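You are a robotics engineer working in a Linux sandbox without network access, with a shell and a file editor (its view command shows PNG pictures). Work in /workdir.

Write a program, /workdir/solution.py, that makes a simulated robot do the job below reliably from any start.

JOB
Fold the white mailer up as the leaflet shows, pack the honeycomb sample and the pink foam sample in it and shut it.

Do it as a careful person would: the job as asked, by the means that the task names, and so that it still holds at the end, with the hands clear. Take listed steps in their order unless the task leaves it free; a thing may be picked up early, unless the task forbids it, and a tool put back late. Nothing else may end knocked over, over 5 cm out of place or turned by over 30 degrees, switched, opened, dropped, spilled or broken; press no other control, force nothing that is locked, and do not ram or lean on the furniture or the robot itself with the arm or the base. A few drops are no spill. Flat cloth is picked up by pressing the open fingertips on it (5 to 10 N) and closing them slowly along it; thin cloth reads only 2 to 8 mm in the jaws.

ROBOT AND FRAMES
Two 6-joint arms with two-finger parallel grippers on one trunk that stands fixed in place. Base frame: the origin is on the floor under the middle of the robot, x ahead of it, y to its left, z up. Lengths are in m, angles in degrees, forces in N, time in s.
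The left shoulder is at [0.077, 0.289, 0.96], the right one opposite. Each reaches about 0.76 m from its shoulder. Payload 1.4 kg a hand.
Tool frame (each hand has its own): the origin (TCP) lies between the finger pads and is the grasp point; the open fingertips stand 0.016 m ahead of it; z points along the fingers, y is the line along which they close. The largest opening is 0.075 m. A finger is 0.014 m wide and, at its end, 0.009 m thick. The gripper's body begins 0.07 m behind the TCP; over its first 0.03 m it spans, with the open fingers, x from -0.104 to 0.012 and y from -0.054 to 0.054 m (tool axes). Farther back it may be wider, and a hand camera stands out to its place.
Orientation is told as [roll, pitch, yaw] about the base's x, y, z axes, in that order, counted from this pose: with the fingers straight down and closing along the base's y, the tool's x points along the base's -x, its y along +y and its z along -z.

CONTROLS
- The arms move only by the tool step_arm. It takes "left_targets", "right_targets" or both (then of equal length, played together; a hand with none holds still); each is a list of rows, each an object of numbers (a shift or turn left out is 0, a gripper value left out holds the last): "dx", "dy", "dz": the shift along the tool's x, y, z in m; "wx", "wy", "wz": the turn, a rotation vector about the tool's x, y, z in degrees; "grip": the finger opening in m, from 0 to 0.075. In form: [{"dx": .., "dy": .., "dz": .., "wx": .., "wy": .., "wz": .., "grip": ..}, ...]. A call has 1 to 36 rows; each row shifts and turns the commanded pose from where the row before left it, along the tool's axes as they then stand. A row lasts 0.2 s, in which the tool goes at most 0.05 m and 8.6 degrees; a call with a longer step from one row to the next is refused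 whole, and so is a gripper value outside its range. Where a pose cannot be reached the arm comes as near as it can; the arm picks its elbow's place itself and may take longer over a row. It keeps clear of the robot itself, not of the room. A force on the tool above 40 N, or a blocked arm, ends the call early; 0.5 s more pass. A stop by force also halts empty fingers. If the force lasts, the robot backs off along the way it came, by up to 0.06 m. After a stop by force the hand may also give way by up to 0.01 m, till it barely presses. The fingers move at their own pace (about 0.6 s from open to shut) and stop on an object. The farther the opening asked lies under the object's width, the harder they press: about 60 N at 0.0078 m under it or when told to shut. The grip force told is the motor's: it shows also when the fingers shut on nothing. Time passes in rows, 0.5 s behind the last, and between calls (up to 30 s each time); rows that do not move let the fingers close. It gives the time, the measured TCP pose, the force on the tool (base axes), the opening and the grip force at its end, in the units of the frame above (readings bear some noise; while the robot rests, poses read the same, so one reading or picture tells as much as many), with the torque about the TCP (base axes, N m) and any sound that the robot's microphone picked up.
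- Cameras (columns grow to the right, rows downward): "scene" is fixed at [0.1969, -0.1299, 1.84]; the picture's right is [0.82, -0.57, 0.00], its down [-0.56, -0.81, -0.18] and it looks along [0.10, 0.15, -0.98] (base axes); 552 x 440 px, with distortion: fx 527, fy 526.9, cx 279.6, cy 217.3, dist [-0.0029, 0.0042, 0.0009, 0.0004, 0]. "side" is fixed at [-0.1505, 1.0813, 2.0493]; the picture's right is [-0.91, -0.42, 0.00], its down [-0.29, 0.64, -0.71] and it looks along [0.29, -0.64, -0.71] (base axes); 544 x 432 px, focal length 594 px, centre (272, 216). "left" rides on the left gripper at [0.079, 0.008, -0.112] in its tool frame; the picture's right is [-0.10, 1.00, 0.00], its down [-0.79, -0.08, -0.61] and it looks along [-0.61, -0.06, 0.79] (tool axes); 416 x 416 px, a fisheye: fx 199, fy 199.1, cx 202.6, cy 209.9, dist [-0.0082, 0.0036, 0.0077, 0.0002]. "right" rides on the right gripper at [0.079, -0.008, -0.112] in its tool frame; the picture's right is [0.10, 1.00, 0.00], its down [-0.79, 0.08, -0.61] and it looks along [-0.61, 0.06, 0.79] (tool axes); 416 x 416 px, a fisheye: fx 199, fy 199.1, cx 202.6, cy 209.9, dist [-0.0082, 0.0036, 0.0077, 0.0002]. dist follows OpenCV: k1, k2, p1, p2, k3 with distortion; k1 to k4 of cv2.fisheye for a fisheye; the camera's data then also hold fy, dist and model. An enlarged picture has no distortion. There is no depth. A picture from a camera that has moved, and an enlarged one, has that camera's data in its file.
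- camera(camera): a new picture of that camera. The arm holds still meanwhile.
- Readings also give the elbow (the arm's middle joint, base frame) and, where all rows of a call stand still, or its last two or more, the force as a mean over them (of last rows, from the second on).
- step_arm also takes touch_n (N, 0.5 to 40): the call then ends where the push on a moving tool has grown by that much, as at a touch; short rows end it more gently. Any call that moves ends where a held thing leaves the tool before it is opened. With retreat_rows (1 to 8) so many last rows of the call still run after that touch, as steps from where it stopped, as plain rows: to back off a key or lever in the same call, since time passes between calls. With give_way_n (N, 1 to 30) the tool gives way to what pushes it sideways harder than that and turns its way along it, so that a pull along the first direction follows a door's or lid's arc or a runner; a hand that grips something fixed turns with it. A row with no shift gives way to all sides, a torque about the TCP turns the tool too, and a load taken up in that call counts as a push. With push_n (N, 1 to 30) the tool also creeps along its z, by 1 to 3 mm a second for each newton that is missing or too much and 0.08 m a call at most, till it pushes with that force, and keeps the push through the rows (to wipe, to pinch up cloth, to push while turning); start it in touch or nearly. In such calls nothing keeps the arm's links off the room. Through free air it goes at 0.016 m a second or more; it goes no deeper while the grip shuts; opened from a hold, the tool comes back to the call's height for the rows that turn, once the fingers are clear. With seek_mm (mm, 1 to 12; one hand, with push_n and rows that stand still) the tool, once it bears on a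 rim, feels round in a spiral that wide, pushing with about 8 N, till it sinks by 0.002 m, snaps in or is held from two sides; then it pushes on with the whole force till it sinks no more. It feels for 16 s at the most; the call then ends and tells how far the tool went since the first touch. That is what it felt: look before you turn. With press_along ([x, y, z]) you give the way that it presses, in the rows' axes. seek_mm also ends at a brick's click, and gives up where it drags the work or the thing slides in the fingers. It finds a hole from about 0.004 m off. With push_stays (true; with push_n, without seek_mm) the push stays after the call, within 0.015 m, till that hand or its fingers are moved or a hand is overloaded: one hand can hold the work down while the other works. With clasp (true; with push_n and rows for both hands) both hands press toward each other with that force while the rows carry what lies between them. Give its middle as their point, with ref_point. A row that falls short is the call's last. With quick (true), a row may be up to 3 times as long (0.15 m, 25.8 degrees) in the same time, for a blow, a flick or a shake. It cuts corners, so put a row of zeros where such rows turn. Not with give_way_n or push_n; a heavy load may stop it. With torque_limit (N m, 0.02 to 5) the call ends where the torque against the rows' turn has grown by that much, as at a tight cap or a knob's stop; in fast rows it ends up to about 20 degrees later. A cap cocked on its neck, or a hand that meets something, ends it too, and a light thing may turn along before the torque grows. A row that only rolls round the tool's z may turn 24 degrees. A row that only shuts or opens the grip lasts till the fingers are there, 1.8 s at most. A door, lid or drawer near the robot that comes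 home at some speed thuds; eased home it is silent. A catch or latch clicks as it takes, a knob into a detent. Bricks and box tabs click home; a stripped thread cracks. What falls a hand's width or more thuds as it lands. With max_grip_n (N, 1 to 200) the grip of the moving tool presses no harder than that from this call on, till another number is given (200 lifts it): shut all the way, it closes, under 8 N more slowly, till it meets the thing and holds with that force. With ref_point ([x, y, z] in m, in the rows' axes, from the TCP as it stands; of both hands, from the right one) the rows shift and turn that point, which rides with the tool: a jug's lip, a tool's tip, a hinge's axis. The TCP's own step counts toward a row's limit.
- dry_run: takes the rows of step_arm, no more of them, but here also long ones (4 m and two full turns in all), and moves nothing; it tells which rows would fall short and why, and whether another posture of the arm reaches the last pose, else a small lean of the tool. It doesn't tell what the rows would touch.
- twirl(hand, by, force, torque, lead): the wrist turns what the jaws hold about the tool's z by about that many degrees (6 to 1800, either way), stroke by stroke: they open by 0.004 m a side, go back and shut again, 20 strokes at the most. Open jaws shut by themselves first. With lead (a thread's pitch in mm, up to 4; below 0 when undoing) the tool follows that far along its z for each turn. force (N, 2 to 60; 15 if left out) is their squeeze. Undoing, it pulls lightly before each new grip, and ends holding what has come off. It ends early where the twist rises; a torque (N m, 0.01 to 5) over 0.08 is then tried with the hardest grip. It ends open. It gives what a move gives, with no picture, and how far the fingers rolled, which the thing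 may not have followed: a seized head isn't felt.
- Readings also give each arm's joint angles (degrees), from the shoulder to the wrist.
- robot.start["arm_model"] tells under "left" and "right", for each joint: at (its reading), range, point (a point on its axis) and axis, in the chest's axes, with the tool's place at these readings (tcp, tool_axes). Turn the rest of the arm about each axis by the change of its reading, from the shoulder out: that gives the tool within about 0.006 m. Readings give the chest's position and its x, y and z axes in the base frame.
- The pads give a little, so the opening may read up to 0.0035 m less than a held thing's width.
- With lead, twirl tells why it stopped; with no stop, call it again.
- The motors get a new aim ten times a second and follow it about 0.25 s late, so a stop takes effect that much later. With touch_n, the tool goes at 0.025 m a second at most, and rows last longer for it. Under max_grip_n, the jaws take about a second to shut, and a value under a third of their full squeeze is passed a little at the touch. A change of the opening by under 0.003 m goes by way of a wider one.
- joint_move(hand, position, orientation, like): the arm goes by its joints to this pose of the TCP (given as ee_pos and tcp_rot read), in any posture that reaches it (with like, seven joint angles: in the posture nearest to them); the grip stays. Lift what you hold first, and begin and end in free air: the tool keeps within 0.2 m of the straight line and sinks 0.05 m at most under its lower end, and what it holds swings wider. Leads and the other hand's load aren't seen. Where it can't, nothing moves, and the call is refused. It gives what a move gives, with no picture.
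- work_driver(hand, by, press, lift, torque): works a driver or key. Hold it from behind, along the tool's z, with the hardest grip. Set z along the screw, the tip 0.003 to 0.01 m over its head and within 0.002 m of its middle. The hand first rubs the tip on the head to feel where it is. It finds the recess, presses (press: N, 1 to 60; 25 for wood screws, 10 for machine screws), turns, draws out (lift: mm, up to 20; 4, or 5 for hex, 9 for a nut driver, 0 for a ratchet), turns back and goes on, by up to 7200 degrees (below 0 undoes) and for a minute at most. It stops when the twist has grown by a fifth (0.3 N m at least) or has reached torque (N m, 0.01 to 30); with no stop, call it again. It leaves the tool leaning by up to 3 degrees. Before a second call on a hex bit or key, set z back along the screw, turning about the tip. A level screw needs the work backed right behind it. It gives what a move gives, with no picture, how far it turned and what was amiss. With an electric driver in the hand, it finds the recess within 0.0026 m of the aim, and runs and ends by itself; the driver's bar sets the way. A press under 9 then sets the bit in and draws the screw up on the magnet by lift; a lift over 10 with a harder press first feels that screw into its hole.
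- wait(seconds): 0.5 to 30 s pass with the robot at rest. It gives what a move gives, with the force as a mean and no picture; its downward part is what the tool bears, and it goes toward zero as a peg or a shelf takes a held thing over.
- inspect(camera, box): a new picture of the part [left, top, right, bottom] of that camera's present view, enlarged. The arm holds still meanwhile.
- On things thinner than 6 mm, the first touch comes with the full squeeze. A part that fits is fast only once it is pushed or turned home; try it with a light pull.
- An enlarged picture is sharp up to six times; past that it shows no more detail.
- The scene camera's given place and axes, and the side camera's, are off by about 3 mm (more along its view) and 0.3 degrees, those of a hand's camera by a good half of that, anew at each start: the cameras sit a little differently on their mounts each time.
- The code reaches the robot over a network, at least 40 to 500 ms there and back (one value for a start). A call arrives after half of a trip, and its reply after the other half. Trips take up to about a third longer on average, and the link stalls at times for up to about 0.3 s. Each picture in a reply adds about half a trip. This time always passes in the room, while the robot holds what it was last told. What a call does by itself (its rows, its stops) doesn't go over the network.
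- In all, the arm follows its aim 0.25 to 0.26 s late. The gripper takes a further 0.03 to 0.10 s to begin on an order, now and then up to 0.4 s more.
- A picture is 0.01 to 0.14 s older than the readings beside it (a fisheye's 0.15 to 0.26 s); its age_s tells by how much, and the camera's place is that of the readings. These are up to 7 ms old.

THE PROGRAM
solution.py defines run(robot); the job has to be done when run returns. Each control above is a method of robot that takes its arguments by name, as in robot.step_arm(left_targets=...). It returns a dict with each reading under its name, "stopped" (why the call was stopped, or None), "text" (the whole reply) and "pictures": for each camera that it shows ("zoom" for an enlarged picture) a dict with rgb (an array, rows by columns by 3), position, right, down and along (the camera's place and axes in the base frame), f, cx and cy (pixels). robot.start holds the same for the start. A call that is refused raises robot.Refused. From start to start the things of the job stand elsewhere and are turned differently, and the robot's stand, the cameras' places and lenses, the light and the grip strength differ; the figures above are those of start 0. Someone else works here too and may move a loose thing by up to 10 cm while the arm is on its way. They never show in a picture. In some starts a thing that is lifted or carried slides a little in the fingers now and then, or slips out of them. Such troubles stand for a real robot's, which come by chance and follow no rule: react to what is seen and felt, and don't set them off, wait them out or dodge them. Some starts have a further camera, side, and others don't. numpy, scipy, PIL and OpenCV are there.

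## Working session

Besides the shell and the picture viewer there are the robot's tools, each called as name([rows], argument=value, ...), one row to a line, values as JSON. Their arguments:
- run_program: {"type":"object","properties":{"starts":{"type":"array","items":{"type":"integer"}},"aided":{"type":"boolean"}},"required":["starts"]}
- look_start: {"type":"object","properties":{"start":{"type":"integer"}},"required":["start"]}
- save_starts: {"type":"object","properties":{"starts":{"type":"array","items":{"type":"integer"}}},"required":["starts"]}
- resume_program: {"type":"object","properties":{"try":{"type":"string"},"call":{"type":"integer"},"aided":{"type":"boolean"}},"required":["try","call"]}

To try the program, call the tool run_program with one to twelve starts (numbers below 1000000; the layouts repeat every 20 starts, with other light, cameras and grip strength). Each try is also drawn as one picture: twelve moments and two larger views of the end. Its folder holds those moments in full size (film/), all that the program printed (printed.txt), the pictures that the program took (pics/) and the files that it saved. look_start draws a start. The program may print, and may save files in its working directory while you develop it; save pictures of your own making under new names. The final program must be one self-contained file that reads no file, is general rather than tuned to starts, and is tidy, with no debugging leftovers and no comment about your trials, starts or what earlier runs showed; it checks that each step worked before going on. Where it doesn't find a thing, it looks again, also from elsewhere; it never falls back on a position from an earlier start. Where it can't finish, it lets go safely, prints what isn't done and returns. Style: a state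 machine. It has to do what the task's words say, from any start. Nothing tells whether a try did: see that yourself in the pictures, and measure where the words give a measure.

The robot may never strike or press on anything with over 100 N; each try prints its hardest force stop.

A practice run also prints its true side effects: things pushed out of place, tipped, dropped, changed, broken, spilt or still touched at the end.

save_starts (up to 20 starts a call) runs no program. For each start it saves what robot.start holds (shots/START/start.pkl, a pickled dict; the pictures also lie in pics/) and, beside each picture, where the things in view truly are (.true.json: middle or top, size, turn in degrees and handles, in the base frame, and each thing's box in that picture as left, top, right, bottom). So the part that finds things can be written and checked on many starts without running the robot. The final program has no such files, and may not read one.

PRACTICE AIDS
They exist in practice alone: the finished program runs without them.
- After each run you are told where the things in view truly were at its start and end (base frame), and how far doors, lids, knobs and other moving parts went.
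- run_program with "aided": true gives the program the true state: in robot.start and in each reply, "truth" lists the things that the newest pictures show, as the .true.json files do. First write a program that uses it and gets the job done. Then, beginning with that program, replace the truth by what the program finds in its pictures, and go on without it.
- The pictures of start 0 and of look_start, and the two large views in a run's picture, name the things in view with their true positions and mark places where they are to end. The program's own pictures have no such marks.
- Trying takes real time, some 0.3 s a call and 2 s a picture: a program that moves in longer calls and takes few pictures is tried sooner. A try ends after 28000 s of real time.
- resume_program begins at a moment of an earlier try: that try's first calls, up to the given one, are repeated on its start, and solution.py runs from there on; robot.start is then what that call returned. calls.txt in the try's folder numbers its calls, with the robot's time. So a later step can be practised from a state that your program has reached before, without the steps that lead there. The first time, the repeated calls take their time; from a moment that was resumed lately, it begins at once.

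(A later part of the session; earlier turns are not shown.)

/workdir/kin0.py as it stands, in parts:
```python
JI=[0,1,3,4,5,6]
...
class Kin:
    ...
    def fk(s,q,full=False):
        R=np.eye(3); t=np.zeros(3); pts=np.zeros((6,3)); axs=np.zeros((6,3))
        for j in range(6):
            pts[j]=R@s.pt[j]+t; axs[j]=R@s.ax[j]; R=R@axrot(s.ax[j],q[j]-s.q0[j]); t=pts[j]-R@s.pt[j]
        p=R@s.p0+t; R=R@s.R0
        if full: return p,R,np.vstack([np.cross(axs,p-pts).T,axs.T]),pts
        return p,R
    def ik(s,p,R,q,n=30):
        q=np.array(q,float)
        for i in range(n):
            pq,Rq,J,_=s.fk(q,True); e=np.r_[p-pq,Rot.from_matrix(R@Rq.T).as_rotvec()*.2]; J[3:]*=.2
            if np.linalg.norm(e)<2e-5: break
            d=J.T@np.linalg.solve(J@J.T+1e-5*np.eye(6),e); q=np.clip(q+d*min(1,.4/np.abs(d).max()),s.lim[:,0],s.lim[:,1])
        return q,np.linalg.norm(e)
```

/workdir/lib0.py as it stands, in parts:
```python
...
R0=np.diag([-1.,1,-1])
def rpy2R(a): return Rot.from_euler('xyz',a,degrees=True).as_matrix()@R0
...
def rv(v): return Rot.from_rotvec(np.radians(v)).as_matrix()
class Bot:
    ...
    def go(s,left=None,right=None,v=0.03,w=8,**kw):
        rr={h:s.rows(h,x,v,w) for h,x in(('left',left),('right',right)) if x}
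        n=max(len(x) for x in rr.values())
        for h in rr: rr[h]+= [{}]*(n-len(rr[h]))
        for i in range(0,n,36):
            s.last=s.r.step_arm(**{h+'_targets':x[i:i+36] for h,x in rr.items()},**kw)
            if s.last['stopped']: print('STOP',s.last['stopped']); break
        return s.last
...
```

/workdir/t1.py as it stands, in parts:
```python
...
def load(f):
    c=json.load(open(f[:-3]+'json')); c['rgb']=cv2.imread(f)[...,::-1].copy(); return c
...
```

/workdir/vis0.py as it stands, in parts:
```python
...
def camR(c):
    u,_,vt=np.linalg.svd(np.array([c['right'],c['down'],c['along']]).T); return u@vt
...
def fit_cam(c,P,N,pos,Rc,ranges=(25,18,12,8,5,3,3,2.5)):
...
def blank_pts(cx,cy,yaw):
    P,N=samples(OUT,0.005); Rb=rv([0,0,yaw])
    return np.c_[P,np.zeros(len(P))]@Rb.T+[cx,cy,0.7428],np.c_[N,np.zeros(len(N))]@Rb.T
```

View /workdir/v/a.png

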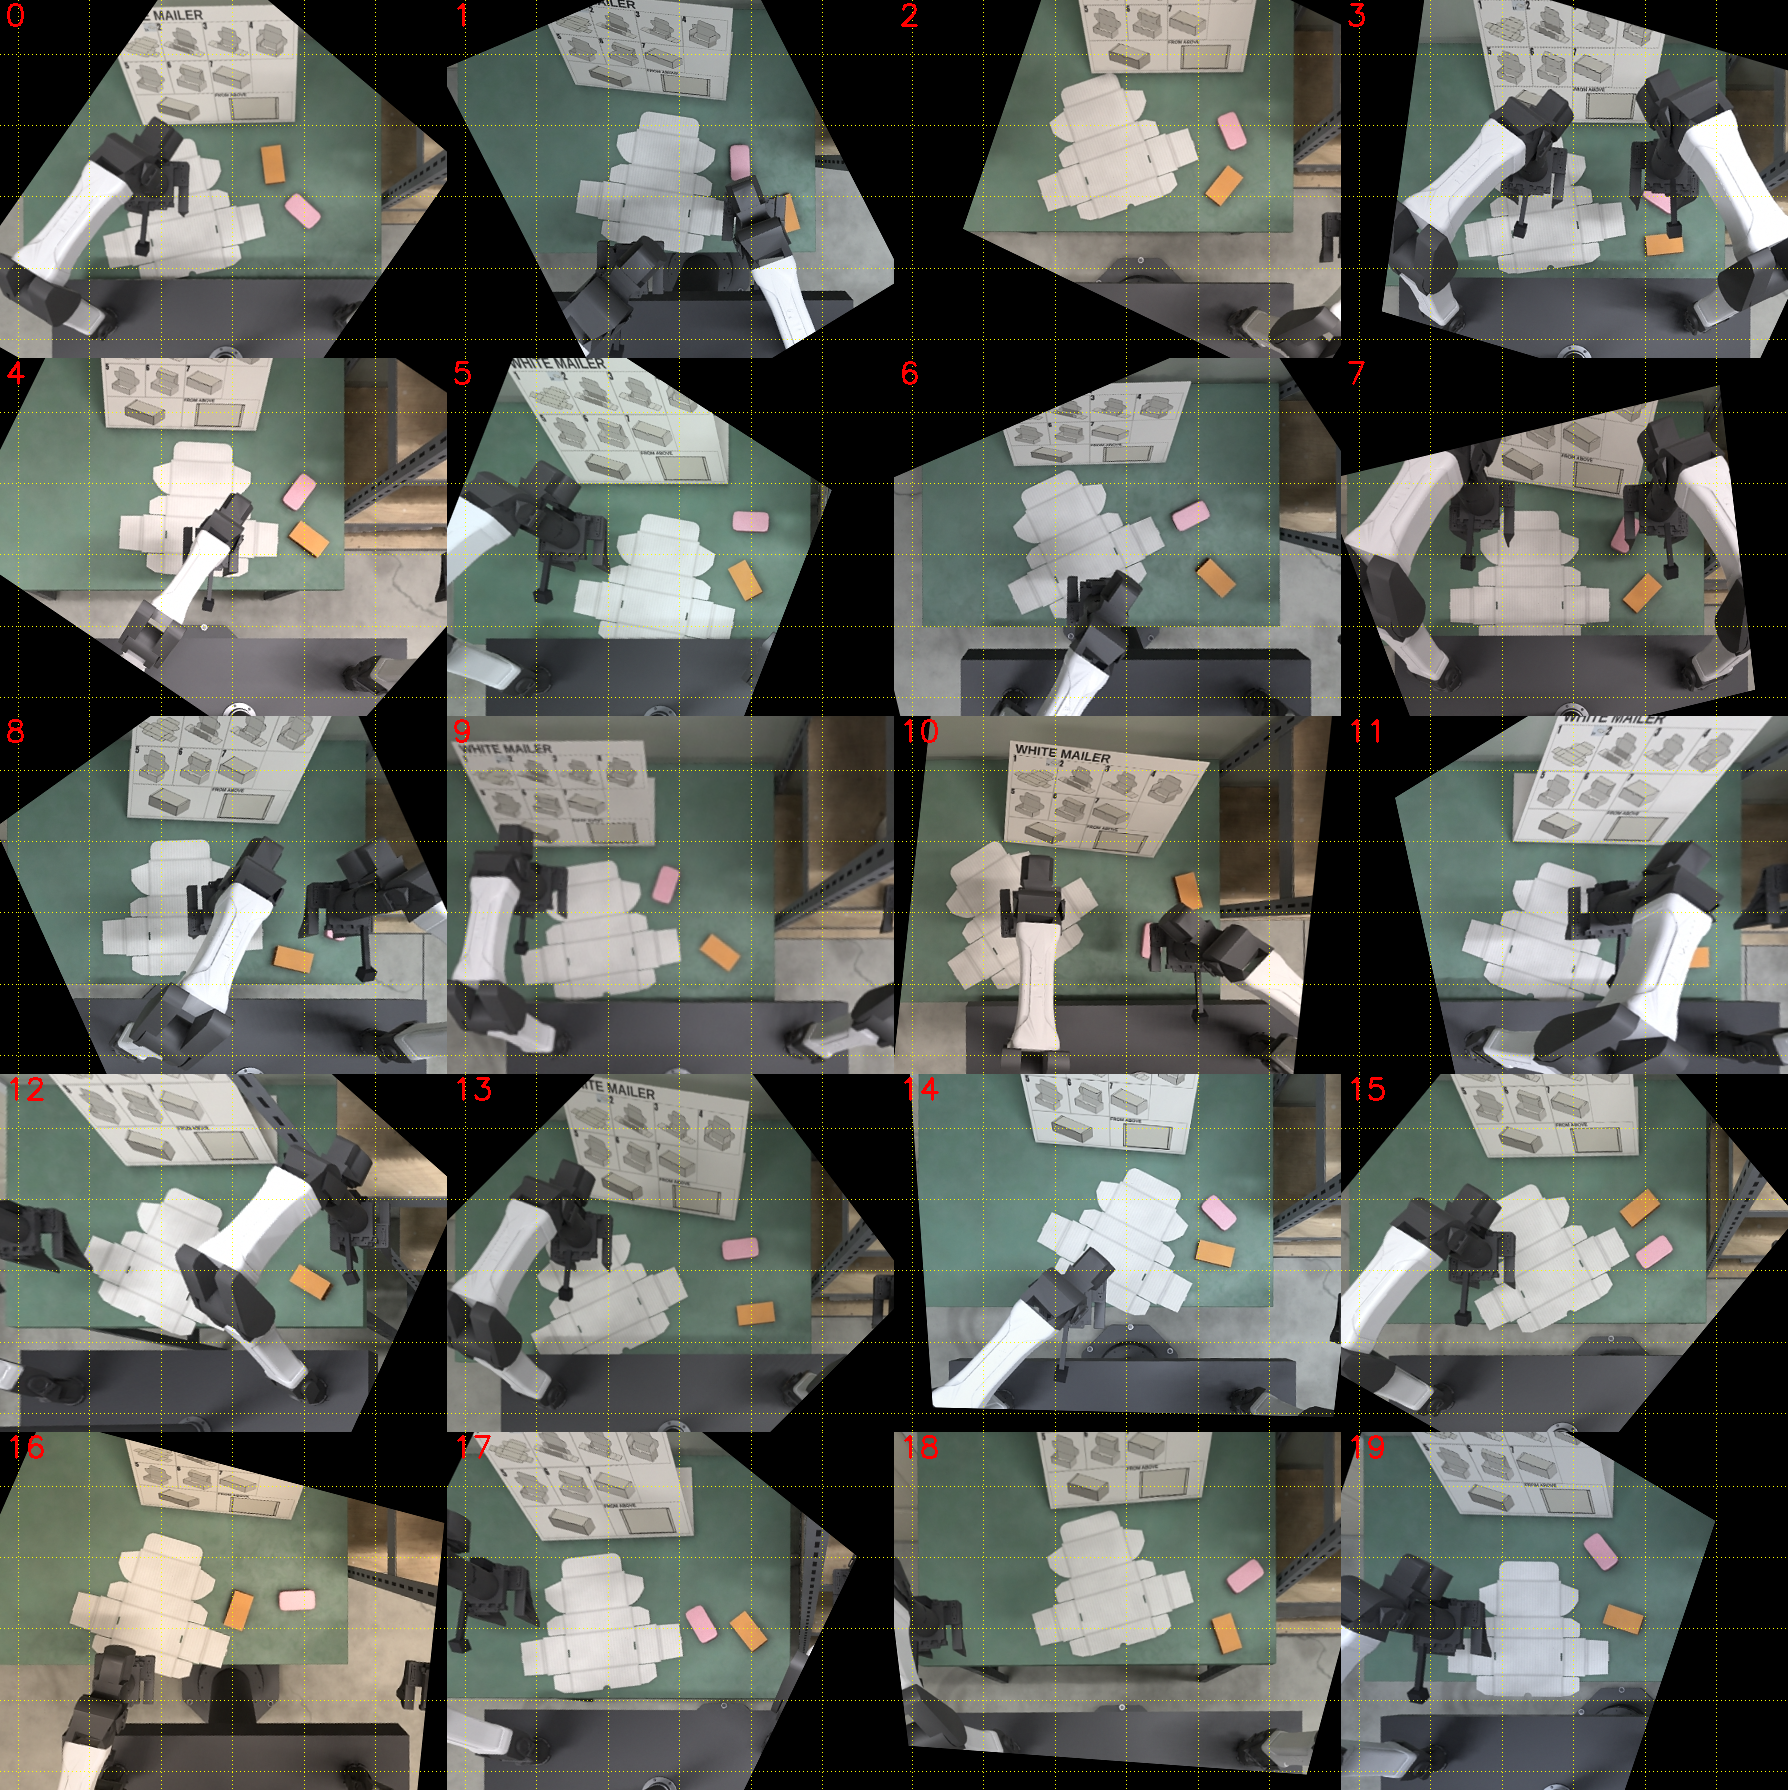

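```bash
cd /workdir
cat > e.py <<'E'
def run(robot):
    b=Bot(robot); T={t['name']:t for t in robot.start['truth']}; m=T['white mailer']; c=np.array(m['centre'])
    rng=np.random.default_rng(1); log=[]; txt=open('log.txt','w')
    park={'left':(.3,.45,.98),'right':(.28,-.3,.98)}
    for h in('right','left'):
        b.last=robot.joint_move(hand=h,position=list(park[h]),orientation=[0,0,0]); b.cmd[h]=(np.array(park[h]),R0); print(b.last['text'],file=txt)
    for h in('left','right'):
        K=Kin(robot.start,h); sg=1 if h=='left' else -1; n=0
        q=K.ik(*b.cmd[h],np.radians(b.last[h+'_joint angles'])[JI])[0]
        while n<26:
            p=c+[rng.uniform(-.02,.13),rng.uniform(-.1,.1)+sg*.04,rng.uniform(.05,.15)]
            R=rv([-sg*rng.uniform(-15,45),rng.uniform(-45,5),0])@rv([0,0,rng.uniform(-80,80)-sg*25])@R0
            q1,e=K.ik(p,R,q)
            if e>1e-3 or (np.minimum(q1-K.lim[:,0],K.lim[:,1]-q1)<.1).any() or R[2,0]<-.25: continue
            if (p+R@[.079,0,-.112])[0]<.21: continue
            q=q1; n+=1
            b.go(**{h:[(p,R,0)]+[(p,R)]*5}); log.append((h,b.cmd[h],dict(b.last),None))
            r=robot.camera(camera=h); log[-1]=log[-1][:3]+(r['pictures'][h],)
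        b.go(**{h:[(park[h],R0)]})
    pickle.dump((robot.start,log),open('log.pkl','wb'))
E
cat lib0.py kin0.py e.py > solution.py
```

```text
(no output)
```

run_program(starts=[19,4], aided=true)

```text
start 19: the program ran to its end; ended at 200 s after 108 calls; force stops 0; side effects: none; picture: runs/005_start19/film.png
truly, at the start (base frame, m): white mailer middle [0.319, 0.122, 0.741], turned -91.0 degrees; honeycomb sample middle [0.42, -0.144, 0.749], turned 72.0 degrees; white mailer inside top [0.323, 0.122, 0.743], turned -91.0 degrees; pink foam sample middle [0.605, -0.082, 0.748], turned 38.0 degrees; white mailer front wall middle [0.238, 0.123, 0.741], turned to -0.0 degrees (shut 90.0, open 0.0); white mailer back wall middle [0.4, 0.121, 0.741], turned to -0.0 degrees (shut 90.0, open 0.0); white mailer left outer wall middle [0.32, 0.25, 0.741], turned to -0.0 degrees (shut 90.0, open 0.0); white mailer left front ear middle [0.241, 0.24, 0.741], turned to -0.0 degrees (shut 90.0, open 0.0); white mailer right outer wall middle [0.318, -0.006, 0.741], turned to -0.0 degrees (shut 90.0, open 0.0); white mailer left back ear middle [0.4, 0.238, 0.741], turned to 0.0 degrees (shut 90.0, open 0.0); white mailer right front ear middle [0.238, 0.005, 0.741], turned to -0.0 degrees (shut 90.0, open 0.0); white mailer left wall top middle [0.321, 0.283, 0.741], turned to -0.0 degrees (shut 90.0, open 0.0); white mailer right back ear middle [0.397, 0.004, 0.741], turned to 0.0 degrees (shut 90.0, open 0.0); white mailer right wall top middle [0.317, -0.039, 0.741], turned to -0.0 degrees (shut 90.0, open 0.0); white mailer lid middle [0.48, 0.12, 0.741], turned to -0.0 degrees (shut 90.0, open 0.0); white mailer left inner wall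 middle [0.321, 0.315, 0.741], turned to -0.0 degrees (shut 90.0, open 0.0)
truly, at the end (base frame, m): white mailer middle [0.319, 0.122, 0.741], turned -91.0 degrees; honeycomb sample middle [0.42, -0.144, 0.749], turned 72.0 degrees; white mailer inside top [0.323, 0.122, 0.743], turned -91.0 degrees; pink foam sample middle [0.605, -0.082, 0.748], turned 38.0 degrees; white mailer left inner wall middle [0.321, 0.315, 0.741], turned to -0.0 degrees (shut 90.0, open 0.0); white mailer left wall top middle [0.321, 0.283, 0.741], turned to -0.0 degrees (shut 90.0, open 0.0); white mailer left outer wall middle [0.32, 0.25, 0.741], turned to -0.0 degrees (shut 90.0, open 0.0); white mailer left front ear middle [0.241, 0.24, 0.741], turned to -0.0 degrees (shut 90.0, open 0.0); white mailer left back ear middle [0.4, 0.238, 0.741], turned to 0.0 degrees (shut 90.0, open 0.0); white mailer left lid wing middle [0.481, 0.229, 0.741], turned to 0.0 degrees (shut 90.0, open 0.0); white mailer right inner wall middle [0.317, -0.071, 0.741], turned to -0.0 degrees (shut 90.0, open 0.0); white mailer front wall middle [0.238, 0.123, 0.741], turned to -0.0 degrees (shut 90.0, open 0.0); white mailer right wall top middle [0.317, -0.039, 0.741], turned to -0.0 degrees (shut 90.0, open 0.0); white mailer back wall middle [0.4, 0.121, 0.741], turned to -0.0 degrees (shut 90.0, open 0.0); white mailer right front ear middle [0.238, 0.005, 0.741], turned to -0.0 degrees (shut 90.0, open 0.0); white mailer lid middle [0.48, 0.12, 0.741], turned to -0.0 degrees (shut 90.0, open 0.0)
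truly, parts that move: white mailer front wall turns from 90 (shut) to 0 (open) degrees: -0 at the start, -0 to -0 on the way, -0 at the end; white mailer back wall turns from 90 (shut) to 0 (open) degrees: -0 at the start, -0 to -0 on the way, -0 at the end; white mailer left outer wall turns from 90 (shut) to 0 (open) degrees: -0 at the start, -0 to -0 on the way, -0 at the end; white mailer left front ear turns from 90 (shut) to 0 (open) degrees: -0 at the start, -0 to -0 on the way, -0 at the end; white mailer right outer wall turns from 90 (shut) to 0 (open) degrees: -0 at the start, -0 to -0 on the way, -0 at the end; white mailer left back ear turns from 90 (shut) to 0 (open) degrees: 0 at the start, 0 to 0 on the way, 0 at the end; white mailer right front ear turns from 90 (shut) to 0 (open) degrees: -0 at the start, -0 to -0 on the way, -0 at the end; white mailer left wall top turns from 90 (shut) to 0 (open) degrees: -0 at the start, -0 to -0 on the way, -0 at the end

start 4: the program ran to its end; ended at 179 s after 108 calls; force stops 0; side effects: none; picture: runs/005_start4/film.png
truly, at the start (base frame, m): white mailer middle [0.45, 0.091, 0.741], turned -93.0 degrees; honeycomb sample middle [0.439, -0.214, 0.749], turned 53.0 degrees; white mailer inside top [0.454, 0.091, 0.743], turned -93.0 degrees; pink foam sample middle [0.571, -0.188, 0.748], turned -37.0 degrees; white mailer front wall middle [0.369, 0.095, 0.741], turned to 0.0 degrees (shut 90.0, open 0.0); white mailer right front ear middle [0.365, -0.022, 0.741], turned to -0.0 degrees (shut 90.0, open 0.0); white mailer left front ear middle [0.377, 0.213, 0.741], turned to -0.0 degrees (shut 90.0, open 0.0); white mailer right outer wall middle [0.444, -0.037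, 0.741], turned to -0.0 degrees (shut 90.0, open 0.0); white mailer left outer wall middle [0.457, 0.219, 0.741], turned to -0.0 degrees (shut 90.0, open 0.0); white mailer right wall top middle [0.442, -0.069, 0.741], turned to -0.0 degrees (shut 90.0, open 0.0); white mailer left wall top middle [0.458, 0.252, 0.741], turned to -0.0 degrees (shut 90.0, open 0.0); white mailer back wall middle [0.531, 0.087, 0.741], turned to -0.0 degrees (shut 90.0, open 0.0); white mailer right inner wall middle [0.44, -0.101, 0.741], turned to -0.0 degrees (shut 90.0, open 0.0); white mailer left inner wall middle [0.46, 0.284, 0.741], turned to -0.0 degrees (shut 90.0, open 0.0); white mailer right back ear middle [0.524, -0.03, 0.741], turned to 0.0 degrees (shut 90.0, open 0.0); white mailer left back ear middle [0.535, 0.204, 0.741], turned to 0.0 degrees (shut 90.0, open 0.0)
truly, at the end (base frame, m): white mailer middle [0.442, 0.104, 0.742], turned -94.0 degrees; honeycomb sample middle [0.439, -0.214, 0.749], turned 53.0 degrees; white mailer inside top [0.446, 0.104, 0.743], turned -94.0 degrees; pink foam sample middle [0.571, -0.188, 0.748], turned -37.0 degrees; white mailer right inner wall middle [0.427, -0.088, 0.742], turned to 0.0 degrees (shut 90.0, open 0.0); white mailer right front ear middle [0.354, -0.007, 0.742], turned to 0.0 degrees (shut 90.0, open 0.0); white mailer left inner wall middle [0.458, 0.296, 0.742], turned to 0.0 degrees (shut 90.0, open 0.0); white mailer right wall top middle [0.43, -0.056, 0.742], turned to 0.0 degrees (shut 90.0, open 0.0); white mailer left wall top middle [0.455, 0.265, 0.742], turned to -0.0 degrees (shut 90.0, open 0.0)
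truly, parts that move: white mailer front wall turns from 90 (shut) to 0 (open) degrees: 0 at the start, 0 to 0 on the way, 0 at the end; white mailer right front ear turns from 90 (shut) to 0 (open) degrees: -0 at the start, -0 to -0 on the way, 0 at the end; white mailer left front ear turns from 90 (shut) to 0 (open) degrees: -0 at the start, -0 to -0 on the way, 0 at the end; white mailer right outer wall turns from 90 (shut) to 0 (open) degrees: -0 at the start, -0 to -0 on the way, -0 at the end; white mailer left outer wall turns from 90 (shut) to 0 (open) degrees: -0 at the start, -0 to 0.1 on the way, 0 at the end; white mailer right wall top turns from 90 (shut) to 0 (open) degrees: -0 at the start, -0 to -0 on the way, 0 at the end; white mailer left wall top turns from 90 (shut) to 0 (open) degrees: -0 at the start, -0 to -0 on the way, -0 at the end; white mailer back wall turns from 90 (shut) to 0 (open) degrees: -0 at the start, -0 to -0 on the way, 0 at the end
```

```bash
cd /workdir; ls runs; ls runs/005*; head -30 runs/005*/log.txt
```

```text
002_start2
003_start2
004_start2
005_start19
005_start4
runs/005_start19:
calls.txt
film
film.png
log.pkl
log.txt
pics
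printed.txt
solution.py

runs/005_start4:
calls.txt
film
film.png
log.pkl
log.txt
pics
printed.txt
solution.py
==> runs/005_start19/log.txt <==
time: 1.1
left_ee_pos: [0.307, 0.1308, 0.9969]
left_tcp_rot: [-0.6, 0.2, -0.3]
left_wrist_force: [-0.2, 0.0, -0.1]
left_moment: [-0.02, 0.01, -0.06]
left_grip_width: 0.075
left_gripper_force: 0.0
left_joint angles: [29.9, 14.3, 0.0, 84.7, 81.0, 89.4, 29.6]
left_elbow: [0.133, 0.2575, 1.2149]
right_ee_pos: [0.2784, -0.3024, 0.9806]
right_tcp_rot: [0.2, 1.3, 2.3]
right_wrist_force: [2.5, 0.6, 1.5]
right_moment: [0.0, 0.01, 0.04]
right_grip_width: 0.0751
right_gripper_force: 0.1
right_joint angles: [-0.2, -1.0, 0.0, 105.7, 76.6, 89.9, -2.5]
right_elbow: [0.074, -0.3015, 1.2253]
chest position: [0.0001, 0.0002, 0.9601]
chest axes: [[1.0, 0.0, 0.0], [0.0, 1.0, 0.0], [0.0, 0.0, 1.0]]
time: 2.6
left_ee_pos: [0.3014, 0.4493, 0.9778]
left_tcp_rot: [-0.2, 0.9, 2.1]
left_wrist_force: [3.1, 1.6, 1.2]
left_moment: [-0.01, 0.02, 0.02]
left_grip_width: 0.075
left_gripper_force: 0.1
left_joint angles: [-27.8, 12.0, 0.0, 92.0, 77.0, 90.2, -25.7]
left_elbow: [0.1239, 0.3336, 1.2181]
right_ee_pos: [0.2807, -0.2999, 0.9801]
right_tcp_rot: [0.1, 0.7, 0.6]

==> runs/005_start4/log.txt <==
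time: 1.2
left_ee_pos: [0.3192, 0.0917, 0.9509]
left_tcp_rot: [-0.6, 0.1, -0.7]
left_wrist_force: [0.9, 1.1, 0.5]
left_moment: [0.02, 0.01, 0.01]
left_grip_width: 0.075
left_gripper_force: 0.2
left_joint angles: [34.3, 21.1, 0.0, 86.0, 72.6, 89.5, 33.6]
left_elbow: [0.1545, 0.2356, 1.2059]
right_ee_pos: [0.2803, -0.3017, 0.9804]
right_tcp_rot: [0.1, 1.0, 2.4]
right_wrist_force: [3.0, -0.6, 1.5]
right_moment: [0.01, 0.01, 0.03]
right_grip_width: 0.0745
right_gripper_force: 0.1
right_joint angles: [-0.1, -0.8, 0.0, 105.5, 76.3, 90.0, -2.4]
right_elbow: [0.0759, -0.3001, 1.2251]
chest position: [0.0, 0.0, 0.96]
chest axes: [[1.0, 0.0, 0.0], [0.0, 1.0, 0.0], [0.0, 0.0, 1.0]]
time: 2.7
left_ee_pos: [0.3052, 0.4521, 0.9774]
left_tcp_rot: [0.3, -0.3, 2.3]
left_wrist_force: [2.7, 1.6, 1.3]
left_moment: [0.04, 0.0, 0.01]
left_grip_width: 0.075
left_gripper_force: 0.1
left_joint angles: [-27.9, 11.8, 0.0, 92.1, 75.8, 90.1, -25.6]
left_elbow: [0.1276, 0.3384, 1.2179]
right_ee_pos: [0.2815, -0.2998, 0.9801]
right_tcp_rot: [0.1, 0.7, 0.6]
```

```bash
cd /workdir; cat > t4.py <<'E'
exec(open('lib0.py').read()); exec(open('vis0.py').read()); exec(open('kin0.py').read())
import sys
data={}
for run in sys.argv[1:]:
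    start,log=pickle.load(open(f'runs/{run}/log.pkl','rb'))
    for h in('left','right'):
        K=Kin(start,h); D=[]; qp=None
        c=start['pictures'][h]; p,R=np.array(start[h+'_ee_pos']),rpy2R(start[h+'_tcp_rot']); off=R.T@(c['position']-p); M=R.T@camR(c)
        for hh,cmd,rep,c in log:
            if hh!=h: continue
            q=np.radians(rep[h+'_joint angles'])[JI]; qc,_=K.ik(*cmd,q)
            p,R=np.array(rep[h+'_ee_pos']),rpy2R(rep[h+'_tcp_rot']); q,_=K.ik(p,R,q)
            m=[t for t in rep.get('truth',[]) if t['name']=='white mailer']
            if m: mm=m[0]
            P,N=blank_pts(mm['centre'][0],mm['centre'][1],mm['yaw'])
            pos,Rc,n,rms,sd,X=fit_cam(c,P,N,np.array(c['position']),camR(c))
            Rt=Rc@M.T; pt=pos-Rt@off; qt,_=K.ik(pt,Rt,q)
            D.append(dict(q=q,qc=qc,qt=qt,pt=pt,Rt=Rt,p=p,R=R,n=n,m=mm['centre']))
            if run==sys.argv[1] and h=='left' or 0:
                print(np.degrees(q).round(0),'dir',np.degrees(qc-qp).round(0) if qp is not None else '','lag',np.degrees(q-qc).round(2),'| true',np.degrees(qt-q).round(1),((pt-p)*1000).round(0),n)
            qp=qc
        print(run,h,[d['m'][:2] for d in D][::5],[d['n'] for d in D])
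        data[run,h]=(K.__dict__,D)
pickle.dump(data,open('cal.pkl','wb'))
E
python3 t4.py 005_start19 005_start4
```

```text
[ 29.  41.  80.  59. 104.   9.] dir  lag [ 0.03 -1.    0.35  0.05 -1.04 -0.39] | true [-0.6  0.9 -1.5  1.  -0.4 -2.3] [3. 3. 0.] 147
[ 31.   4. 130.  29.  99.  82.] dir [  3. -39.  51. -31.  -6.  72.] lag [-0.23  0.83 -0.59  1.32 -0.54 -0.24] | true [-1.1  0.4 -0.2  0.6 -0.7 -2.8] [-1.  6. -2.] 170
[ 19.  17. 126.  12.  66.  66.] dir [-14.  15.  -5. -17. -34. -17.] lag [ 0.48 -1.1   0.92  0.85  1.06  0.51] | true [-0.7  0.9 -0.9  1.5 -0.7 -2.6] [-1.  4. -3.] 162
[ 22.  15. 117.  25.  82.  40.] dir [  4.  -4.  -9.  14.  18. -26.] lag [-0.46  1.32  0.73 -0.67 -0.84  0.37] | true [-1.1  0.9 -0.7  1.  -0.9 -2.6] [ 1.  6. -3.] 172
[ 16.  25. 101.  46.  91. -55.] dir [ -6.  12. -14.  21.   9. -94.] lag [ 0.36 -0.77 -0.77 -0.28 -0.66  0.43] | true [-0.2  1.  -1.7  1.4 -0.7 -2. ] [ 3. -1.  0.] 164
[ 41.  31.  92.  40. 110. -17.] dir [ 25.   6. -10.  -7.  19.  39.] lag [-0.03 -0.65  0.16  0.41 -0.99 -0.57] | true [-0.5  0.6 -0.9  0.8 -0.6 -2.6] [ 3.  3. -1.] 164
[ 23.  20. 109.  34.  92. -50.] dir [-19. -13.  18.  -6. -19. -35.] lag [ 0.33  1.47 -0.8   0.79  0.66  0.81] | true [-0.4  1.1 -1.4  1.3 -0.5 -2.1] [ 3.  1. -1.] 169
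[ -4.  27. 105.  34.  60.  41.] dir [-27.   8.  -3.  -1. -33.  93.] lag [ 0.38  0.43 -0.78  0.98  0.79 -0.5 ] | true [-0.1  1.1 -1.4  1.4 -0.3 -2. ] [ 0.  1. -2.] 158
[  8.  15. 155. -22.  60.  68.] dir [ 13. -13.  49. -55.   2.  27.] lag [-0.22  0.9   0.01  0.38 -0.57 -0.28] | true [-0.9  1.1 -1.1  1.5 -0.8 -2.5] [ 0.  3. -4.] 160
[ 11.   2. 129.  35.  85. -32.] dir [   2.  -13.  -25.   58.   26. -101.] lag [-0.38  0.83 -0.43 -0.61 -0.62  0.53] | true [-0.8  1.1 -1.   0.7 -0.8 -2.1] [ 3.  2. -1.] 178
[ 22.  29. 113.  36.  76. -37.] dir [ 11.  29. -18.   1. -11.  -5.] lag [-0.3  -1.2   1.42 -1.08  0.8   0.6 ] | true [-0.6  1.  -1.6  1.5 -0.2 -2. ] [ 4.  3. -0.] 128
[17. 36. 82. 50. 72. 14.] dir [ -5.   7. -30.  14.  -4.  52.] lag [ 0.37 -1.09  0.61 -0.67  0.66 -0.64] | true [-0.3  1.1 -1.7  1.5 -0.3 -2.2] [ 2.  3. -1.] 169
[ 32.  19. 114.  39.  85.  23.] dir [ 15. -19.  33. -12.  15.   9.] lag [-0.08  0.99 -0.03  0.09 -0.59 -0.55] | true [-0.9  0.7 -0.7  1.  -0.2 -2.5] [ 2.  6. -1.] 175
[ 19.  28.  97.  47.  89. -46.] dir [-13.  11. -17.   9.   4. -70.] lag [ 0.29 -0.87  0.51 -0.28 -0.4   0.42] | true [-0.2  1.1 -1.9  1.6 -0.7 -2. ] [ 3. -0.  0.] 166
[ 30.   8. 148.  -3.  86.  78.] dir [ 11. -22.  51. -51.  -3. 125.] lag [-0.28  0.97 -0.24  0.74 -0.71 -0.56] | true [-1.4  0.7 -0.4  0.9 -0.9 -3. ] [-1.  6. -4.] 164
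[ 34.  12. 159. -33. 107. -64.] dir [   4.    5.   11.  -30.   20. -143.] lag [ 0.43 -0.73 -0.52  1.34  0.52  0.64] | true [-0.9  0.4 -0.8  1.1 -1.3 -2.6] [ 3.  0. -1.] 113
[ 30.  30. 114.  19. 107. -64.] dir [ -4.  18. -45.  54.   2.   1.] lag [ 0.36 -0.66  0.14 -0.62 -0.72 -0.46] | true [-0.3  0.8 -1.2  1.  -0.7 -2.4] [ 3. -1. -1.] 121
[  0.  36. 115.  24.  58.  43.] dir [-30.   4.   2.   3. -51. 106.] lag [ 0.46  1.48 -0.55  0.89  1.11 -0.47] | true [-0.2  1.1 -1.5  1.6 -0.4 -2.1] [ 0.  1. -2.] 150
[ 49.  38.  97.  55.  91. -55.] dir [ 50.   1. -17.  30.  35. -98.] lag [-0.07  1.91 -1.23  1.07 -0.64  0.65] | true [-0.7  1.2 -1.4  1.1 -0.2 -2.1] [ 4.  2. -2.] 74
[ 58.  28. 114.  25. 130. -40.] dir [  9.  -9.  17. -30.  40.  16.] lag [-0.2   1.51 -0.98  1.11 -1.04 -0.38] | true [-1.   0.6 -0.4  0.  -0.6 -3.1] [ 5.  3. -2.] 121
[19. 37. 85. 47. 59. 22.] dir [-40.  11. -30.  22. -74.  62.] lag [ 0.49 -0.75 -1.14  0.96  1.34 -0.27] | true [-0.4  1.1 -1.7  1.8 -0.3 -2.4] [ 1.  3. -1.] 168
[-10.  37. 107.  40.  49.  40.] dir [-28.  -0.  22.  -7.  -9.  17.] lag [ 0.09 -0.34 -0.52  0.72  1.01 -0.41] | true [-0.1  1.1 -1.6  1.4 -0.4 -2. ] [ 2.  1. -1.] 193
[15. 38. 92. 52. 87. 63.] dir [ 25.   1. -17.  13.  39.  24.] lag [ 0.25 -1.04  0.83 -0.6  -0.63 -0.39] | true [-0.5  0.8 -1.3  1.2 -0.3 -2.3] [1. 3. 0.] 153
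[ 42.  18. 109.  47. 102. -57.] dir [  27.  -22.   19.   -6.   16. -122.] lag [-0.18  1.42 -1.    1.09 -0.69  0.63] | true [-0.7  0.9 -1.   1.  -0.6 -2.3] [ 3.  2. -1.] 170
[ 17.  27. 116.  29.  98. -26.] dir [-25.  11.   7. -18.  -5.  32.] lag [ 0.35 -0.61 -0.77  0.83  0.69 -0.33] | true [-0.4  0.8 -1.4  1.2 -0.6 -2.2] [3. 1. 0.] 154
[ -7.  29. 113.  44.  64.   8.] dir [-24.   2.  -3.  15. -35.  34.] lag [ 0.48 -0.97 -0.44 -0.41  0.98 -0.3 ] | true [-0.1  1.2 -1.7  1.1 -0.4 -2. ] [ 4.  1. -0.] 171
005_start19 left [[0.319, 0.122], [0.319, 0.122], [0.319, 0.122], [0.319, 0.122], [0.319, 0.122], [0.319, 0.122]] [147, 170, 162, 172, 164, 164, 169, 158, 160, 178, 128, 169, 175, 166, 164, 113, 121, 150, 74, 121, 168, 193, 153, 170, 154, 171]
005_start19 right [[0.319, 0.122], [0.319, 0.122], [0.319, 0.122], [0.319, 0.122], [0.319, 0.122], [0.319, 0.122]] [138, 183, 172, 143, 170, 178, 157, 206, 147, 152, 154, 154, 130, 177, 174, 151, 186, 164, 217, 165, 188, 150, 154, 98, 172, 182]
005_start4 left [[0.45, 0.091], [0.45, 0.091], [0.45, 0.091], [0.45, 0.091], [0.441, 0.106], [0.442, 0.104]] [220, 216, 171, 224, 170, 221, 211, 237, 198, 241, 236, 233, 221, 163, 162, 158, 248, 254, 129, 81, 48, 121, 77, 134, 90, 104]
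005_start4 right [[0.442, 0.104], [0.442, 0.104], [0.442, 0.104], [0.442, 0.104], [0.442, 0.104], [0.442, 0.104]] [178, 197, 165, 168, 203, 204, 198, 195, 196, 144, 181, 194, 134, 203, 137, 175, 241, 134, 115, 192, 147, 155, 152, 80, 161, 166]
```

```bash
cd /workdir; cat > t5.py <<'E'
exec(open('lib0.py').read()); exec(open('vis0.py').read()); exec(open('kin0.py').read())
data=pickle.load(open('cal.pkl','rb'))
def skew(a): return np.array([[0,-a[2],a[1]],[a[2],0,-a[0]],[-a[1],a[0],0]])
def grav(K,q):
    p,R,J,pts=K.fk(q,True); ax=J[3:].T
    com=[(pts[1]+pts[2])/2,(pts[2]+pts[3])/2,(pts[3]+pts[4])/2,pts[5],p+R@[-.04,0,-.1]]; m=[1.3,1.0,.45,.4,.7]
    return np.array([sum(m[k]*np.cross(com[k]-pts[j],[0,0,-9.81])@ax[j] for k in range(max(0,j-1),5)) for j in range(6)])
def feats(K,d,use):
    q=d['q']; p,R,J,pts=K.fk(q,True); F=[J]; pr=[.03]*6; ax=J[3:].T
    if 'mount' in use: F.append(np.block([[R,np.zeros((3,3))],[np.zeros((3,3)),R]])); pr+=[.002]*3+[.004]*3
    if 'base' in use: F.append(np.block([[np.eye(3),-skew(p-[.35,.1,.74])],[np.zeros((3,3)),np.eye(3)]])); pr+=[.002]*3+[.001,.001,.01]
    g=grav(K,q)
    if 'grav' in use: F.append((J*g)[:,1:]); pr+=[.01]*5
    if 'back' in use: F.append(J*np.sign(q-d['qc'])); pr+=[.003]*6
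    if 'backg' in use: F.append((J*np.tanh(g/.05))[:,3:]); pr+=[.003]*3
    if 'lin' in use: F.append(J*(q-np.radians([20,25,110,30,90,0]))); pr+=[.01]*6
    if 'sin' in use: F+=[J*np.sin(q),J*np.cos(q)]; pr+=[.01]*12
    if 'sin2' in use: F+=[J*np.sin(2*q),J*np.cos(2*q)]; pr+=[.005]*12
    if 'len' in use:
        F.append(np.array([np.r_[pts[j+1]-pts[j],0,0,0] for j in(1,2)]).T); pr+=[.01]*2
    if 'dh' in use:
        for j in range(1,6):
            a=np.cross(ax[j],ax[j-1]) if abs(ax[j]@ax[j-1])<.9 else (pts[j]-pts[j-1])/np.linalg.norm(pts[j]-pts[j-1])
            b=np.cross(a,ax[j]); Fr=np.array([a,b,ax[j]]).T
            F.append(np.block([[Fr,-skew(p-pts[j])@Fr],[np.zeros((3,3)),Fr]])); pr+=[.001]*3+[.005]*3
        F.append(np.block([[np.eye(3),-skew(p-pts[0])],[np.zeros((3,3)),np.eye(3)]])); pr+=[.002]*3+[.01]*3
    return np.hstack(F),np.array(pr)
W=np.array([1/.0005]*3+[1/.003]*3)
for use in ['mount base','mount base grav','mount base grav back','mount base grav back len','mount base grav back dh','mount base grav back lin','mount base grav back sin','mount base grav back sin2','mount base grav back backg']:
  print(use)
  for key,(Kd,D) in data.items():
    K=Kin.__new__(Kin); K.__dict__=Kd
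    D=[d for d in D if d['n']>120]
    if key==('005_start4','left'): D=D[:16]
    A=np.array([feats(K,d,use.split())[0] for d in D]); pr=feats(K,D[0],use.split())[1]
    y=np.array([np.r_[d['pt']-d['p'],Rot.from_matrix(d['Rt']@d['R'].T).as_rotvec()] for d in D])
    def fit(I):
        a=(A[I]*W[:,None]).reshape(-1,len(pr)); return np.linalg.solve(a.T@a+np.diag(pr**-2),a.T@(y[I]*W).ravel())
    r=np.array([y[i]-A[i]@fit(np.arange(len(D))!=i) for i in range(len(D))]); x=fit(np.arange(len(D)))
    print('  ',key,'loo mm',(r[:,:3].std(0)*1000).round(2),np.degrees(r[:,3:].std(0)).round(2),end=' ')
    print(np.degrees(x[:6]).round(2),np.degrees(x[18:]).round(2) if use in('mount base grav back','mount base grav back lin') else '')
E
python3 t5.py
```

```text
mount base
   ('005_start19', 'left') loo mm [0.65 0.73 0.58] [0.17 0.17 0.18] [-0.45 -0.47  0.63  0.85 -0.48 -1.4 ] 
   ('005_start19', 'right') loo mm [2.38 2.8  3.29] [0.65 0.52 0.19] [-1.43  2.27 -2.01  4.02 -0.05  0.46] 
   ('005_start4', 'left') loo mm [1.7  1.33 0.8 ] [0.19 0.36 0.42] [-0.57 -0.3   0.43 -0.09 -1.32 -1.26] 
   ('005_start4', 'right') loo mm [3.05 2.75 3.68] [0.6  0.99 0.49] [-0.39  3.32 -2.34  1.28 -0.06 -3.79] 
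mount base grav
   ('005_start19', 'left') loo mm [0.58 0.76 0.55] [0.17 0.13 0.17] [-0.46 -0.85  0.62  0.75 -0.48 -1.43] 
   ('005_start19', 'right') loo mm [2.36 2.57 3.05] [0.59 0.49 0.2 ] [-1.41 -1.86  0.74  4.92  0.17  0.56] 
   ('005_start4', 'left') loo mm [1.69 1.3  0.77] [0.21 0.36 0.43] [-0.58 -1.2   0.35 -0.17 -1.29 -1.24] 
   ('005_start4', 'right') loo mm [3.43 2.53 3.87] [0.49 0.85 0.49] [-0.45 -1.37 -0.49  2.77  0.09 -3.64] 
mount base grav back
   ('005_start19', 'left') loo mm [0.49 0.67 0.45] [0.13 0.1  0.12] [-0.48 -0.65  0.3   0.82 -0.48 -1.51] [ 0.05 -0.01  0.56  0.07  0.02  0.11  0.07 -0.01  0.04  0.05  0.07]
   ('005_start19', 'right') loo mm [2.4  2.58 3.25] [0.6 0.5 0.2] [-1.38 -1.31  0.62  4.73  0.22  0.55] [ 0.22 -0.54  0.82 -0.08 -0.01  0.08 -0.11 -0.05  0.07  0.16 -0.04]
   ('005_start4', 'left') loo mm [1.61 0.95 0.81] [0.16 0.35 0.37] [-0.63 -1.22  0.16 -0.2  -1.3  -1.28] [ 0.05  0.09  0.57  0.25 -0.11  0.14  0.02 -0.02  0.04  0.1   0.16]
   ('005_start4', 'right') loo mm [4.82 2.89 4.06] [0.54 0.85 0.5 ] [-0.52  0.26 -0.53  2.3   0.06 -3.81] [ 0.09  0.01 -0.41  0.09  0.14  0.03  0.15 -0.52  0.   -0.04 -0.02]
mount base grav back len
   ('005_start19', 'left') loo mm [0.5  0.67 0.45] [0.13 0.1  0.12] [-0.48 -0.67  0.31  0.83 -0.48 -1.51] 
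   ('005_start19', 'right') loo mm [2.44 2.49 3.25] [0.62 0.51 0.2 ] [-1.4  -0.93  0.88  4.57  0.27  0.57] 
   ('005_start4', 'left') loo mm [1.66 0.99 0.82] [0.15 0.36 0.37] [-0.61 -1.18  0.05 -0.15 -1.3  -1.28] 
   ('005_start4', 'right') loo mm [4.52 2.49 3.98] [0.55 0.87 0.5 ] [-0.74 -0.25  0.91  2.1   0.28 -3.55] 
mount base grav back dh
   ('005_start19', 'left') loo mm [0.53 0.67 0.33] [0.09 0.1  0.12] [-0.28  0.13  0.12  0.74 -0.58 -1.33] 
   ('005_start19', 'right') loo mm [2.43 2.27 3.13] [0.72 0.48 0.22] [-1.57  0.6  -0.15  4.57  0.11  0.23] 
   ('005_start4', 'left') loo mm [1.83 1.01 0.96] [0.19 0.39 0.42] [-0.3  -1.51  0.2  -0.16 -1.27 -0.95] 
   ('005_start4', 'right') loo mm [3.92 2.4  4.36] [0.46 0.78 0.52] [-0.07 -0.01 -0.65  2.29 -0.53 -2.14] 
mount base grav back lin
   ('005_start19', 'left') loo mm [0.49 0.68 0.43] [0.13 0.09 0.13] [-0.47 -0.26 -0.2   0.88 -0.48 -1.52] [ 0.01  0.09  0.34  0.05  0.01  0.11  0.07  0.    0.04  0.05  0.07 -0.04  0.45  0.16 -0.1  -0.02  0.  ]
   ('005_start19', 'right') loo mm [2.05 2.09 2.25] [0.43 0.4  0.23] [-0.97  7.91 -0.98  1.75  0.51  1.01] [-0.69  0.03  2.07  0.13 -0.26  0.08  0.05  0.05  0.02  0.09 -0.02 -0.58  4.52 -0.18  1.73  0.4  -0.1 ]
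   ('005_start4', 'left') loo mm [1.62 0.98 0.89] [0.17 0.39 0.4 ] [-0.64 -2.45  0.67  0.13 -1.32 -1.32] [ 0.17 -0.04  0.45  0.1   0.03  0.13  0.   -0.03  0.03  0.09  0.19  0.16 -0.73 -0.16 -0.28 -0.09  0.08]
   ('005_start4', 'right') loo mm [4.24 2.52 3.49] [0.54 0.67 0.5 ] [-0.37  8.04 -0.26 -0.37  0.19 -3.45] [-0.71  0.02  1.5   0.09 -0.25  0.11  0.05 -0.26  0.04 -0.03  0.02 -0.96  4.09 -0.4   1.76  0.17 -0.25]
mount base grav back sin
   ('005_start19', 'left') loo mm [0.54 0.69 0.38] [0.13 0.09 0.14] [-0.16 -0.39 -0.14  0.61 -0.71 -1.56] 
   ('005_start19', 'right') loo mm [2.04 1.91 2.33] [0.5  0.48 0.26] [-1.07  7.11 -2.31  4.19  0.6   0.79] 
   ('005_start4', 'left') loo mm [1.67 0.98 1.04] [0.16 0.39 0.43] [-0.65 -2.01  1.02 -0.7  -1.55 -1.17] 
   ('005_start4', 'right') loo mm [4.18 2.51 3.79] [0.52 0.73 0.51] [-0.55  7.28 -0.84  3.28  0.93 -4.1 ] 
mount base grav back sin2
   ('005_start19', 'left') loo mm [0.56 0.71 0.37] [0.14 0.09 0.14] [-0.39 -0.5  -0.01  0.83 -0.55 -1.53] 
   ('005_start19', 'right') loo mm [1.92 1.67 2.48] [0.49 0.45 0.29] [-0.93 -0.33 -2.1   5.25  0.5   1.07] 
   ('005_start4', 'left') loo mm [1.74 1.01 1.09] [0.15 0.39 0.44] [-0.71 -1.33  1.1  -0.49 -1.55 -1.35] 
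   ('005_start4', 'right') loo mm [4.   2.43 3.67] [0.5  0.74 0.53] [-0.18  1.88 -1.68  2.51  0.57 -3.65] 
mount base grav back backg
   ('005_start19', 'left') loo mm [0.5  0.61 0.48] [0.12 0.1  0.12] [-0.47 -0.67  0.35  0.77 -0.48 -1.5 ] 
   ('005_start19', 'right') loo mm [2.42 2.53 3.25] [0.61 0.5  0.21] [-1.38 -1.34  0.65  4.65  0.21  0.56] 
   ('005_start4', 'left') loo mm [1.62 0.98 0.81] [0.16 0.35 0.37] [-0.63 -1.21  0.16 -0.19 -1.3  -1.28] 
   ('005_start4', 'right') loo mm [4.83 2.91 4.07] [0.55 0.86 0.5 ] [-0.51  0.24 -0.49  2.03  0.06 -3.76] 
```

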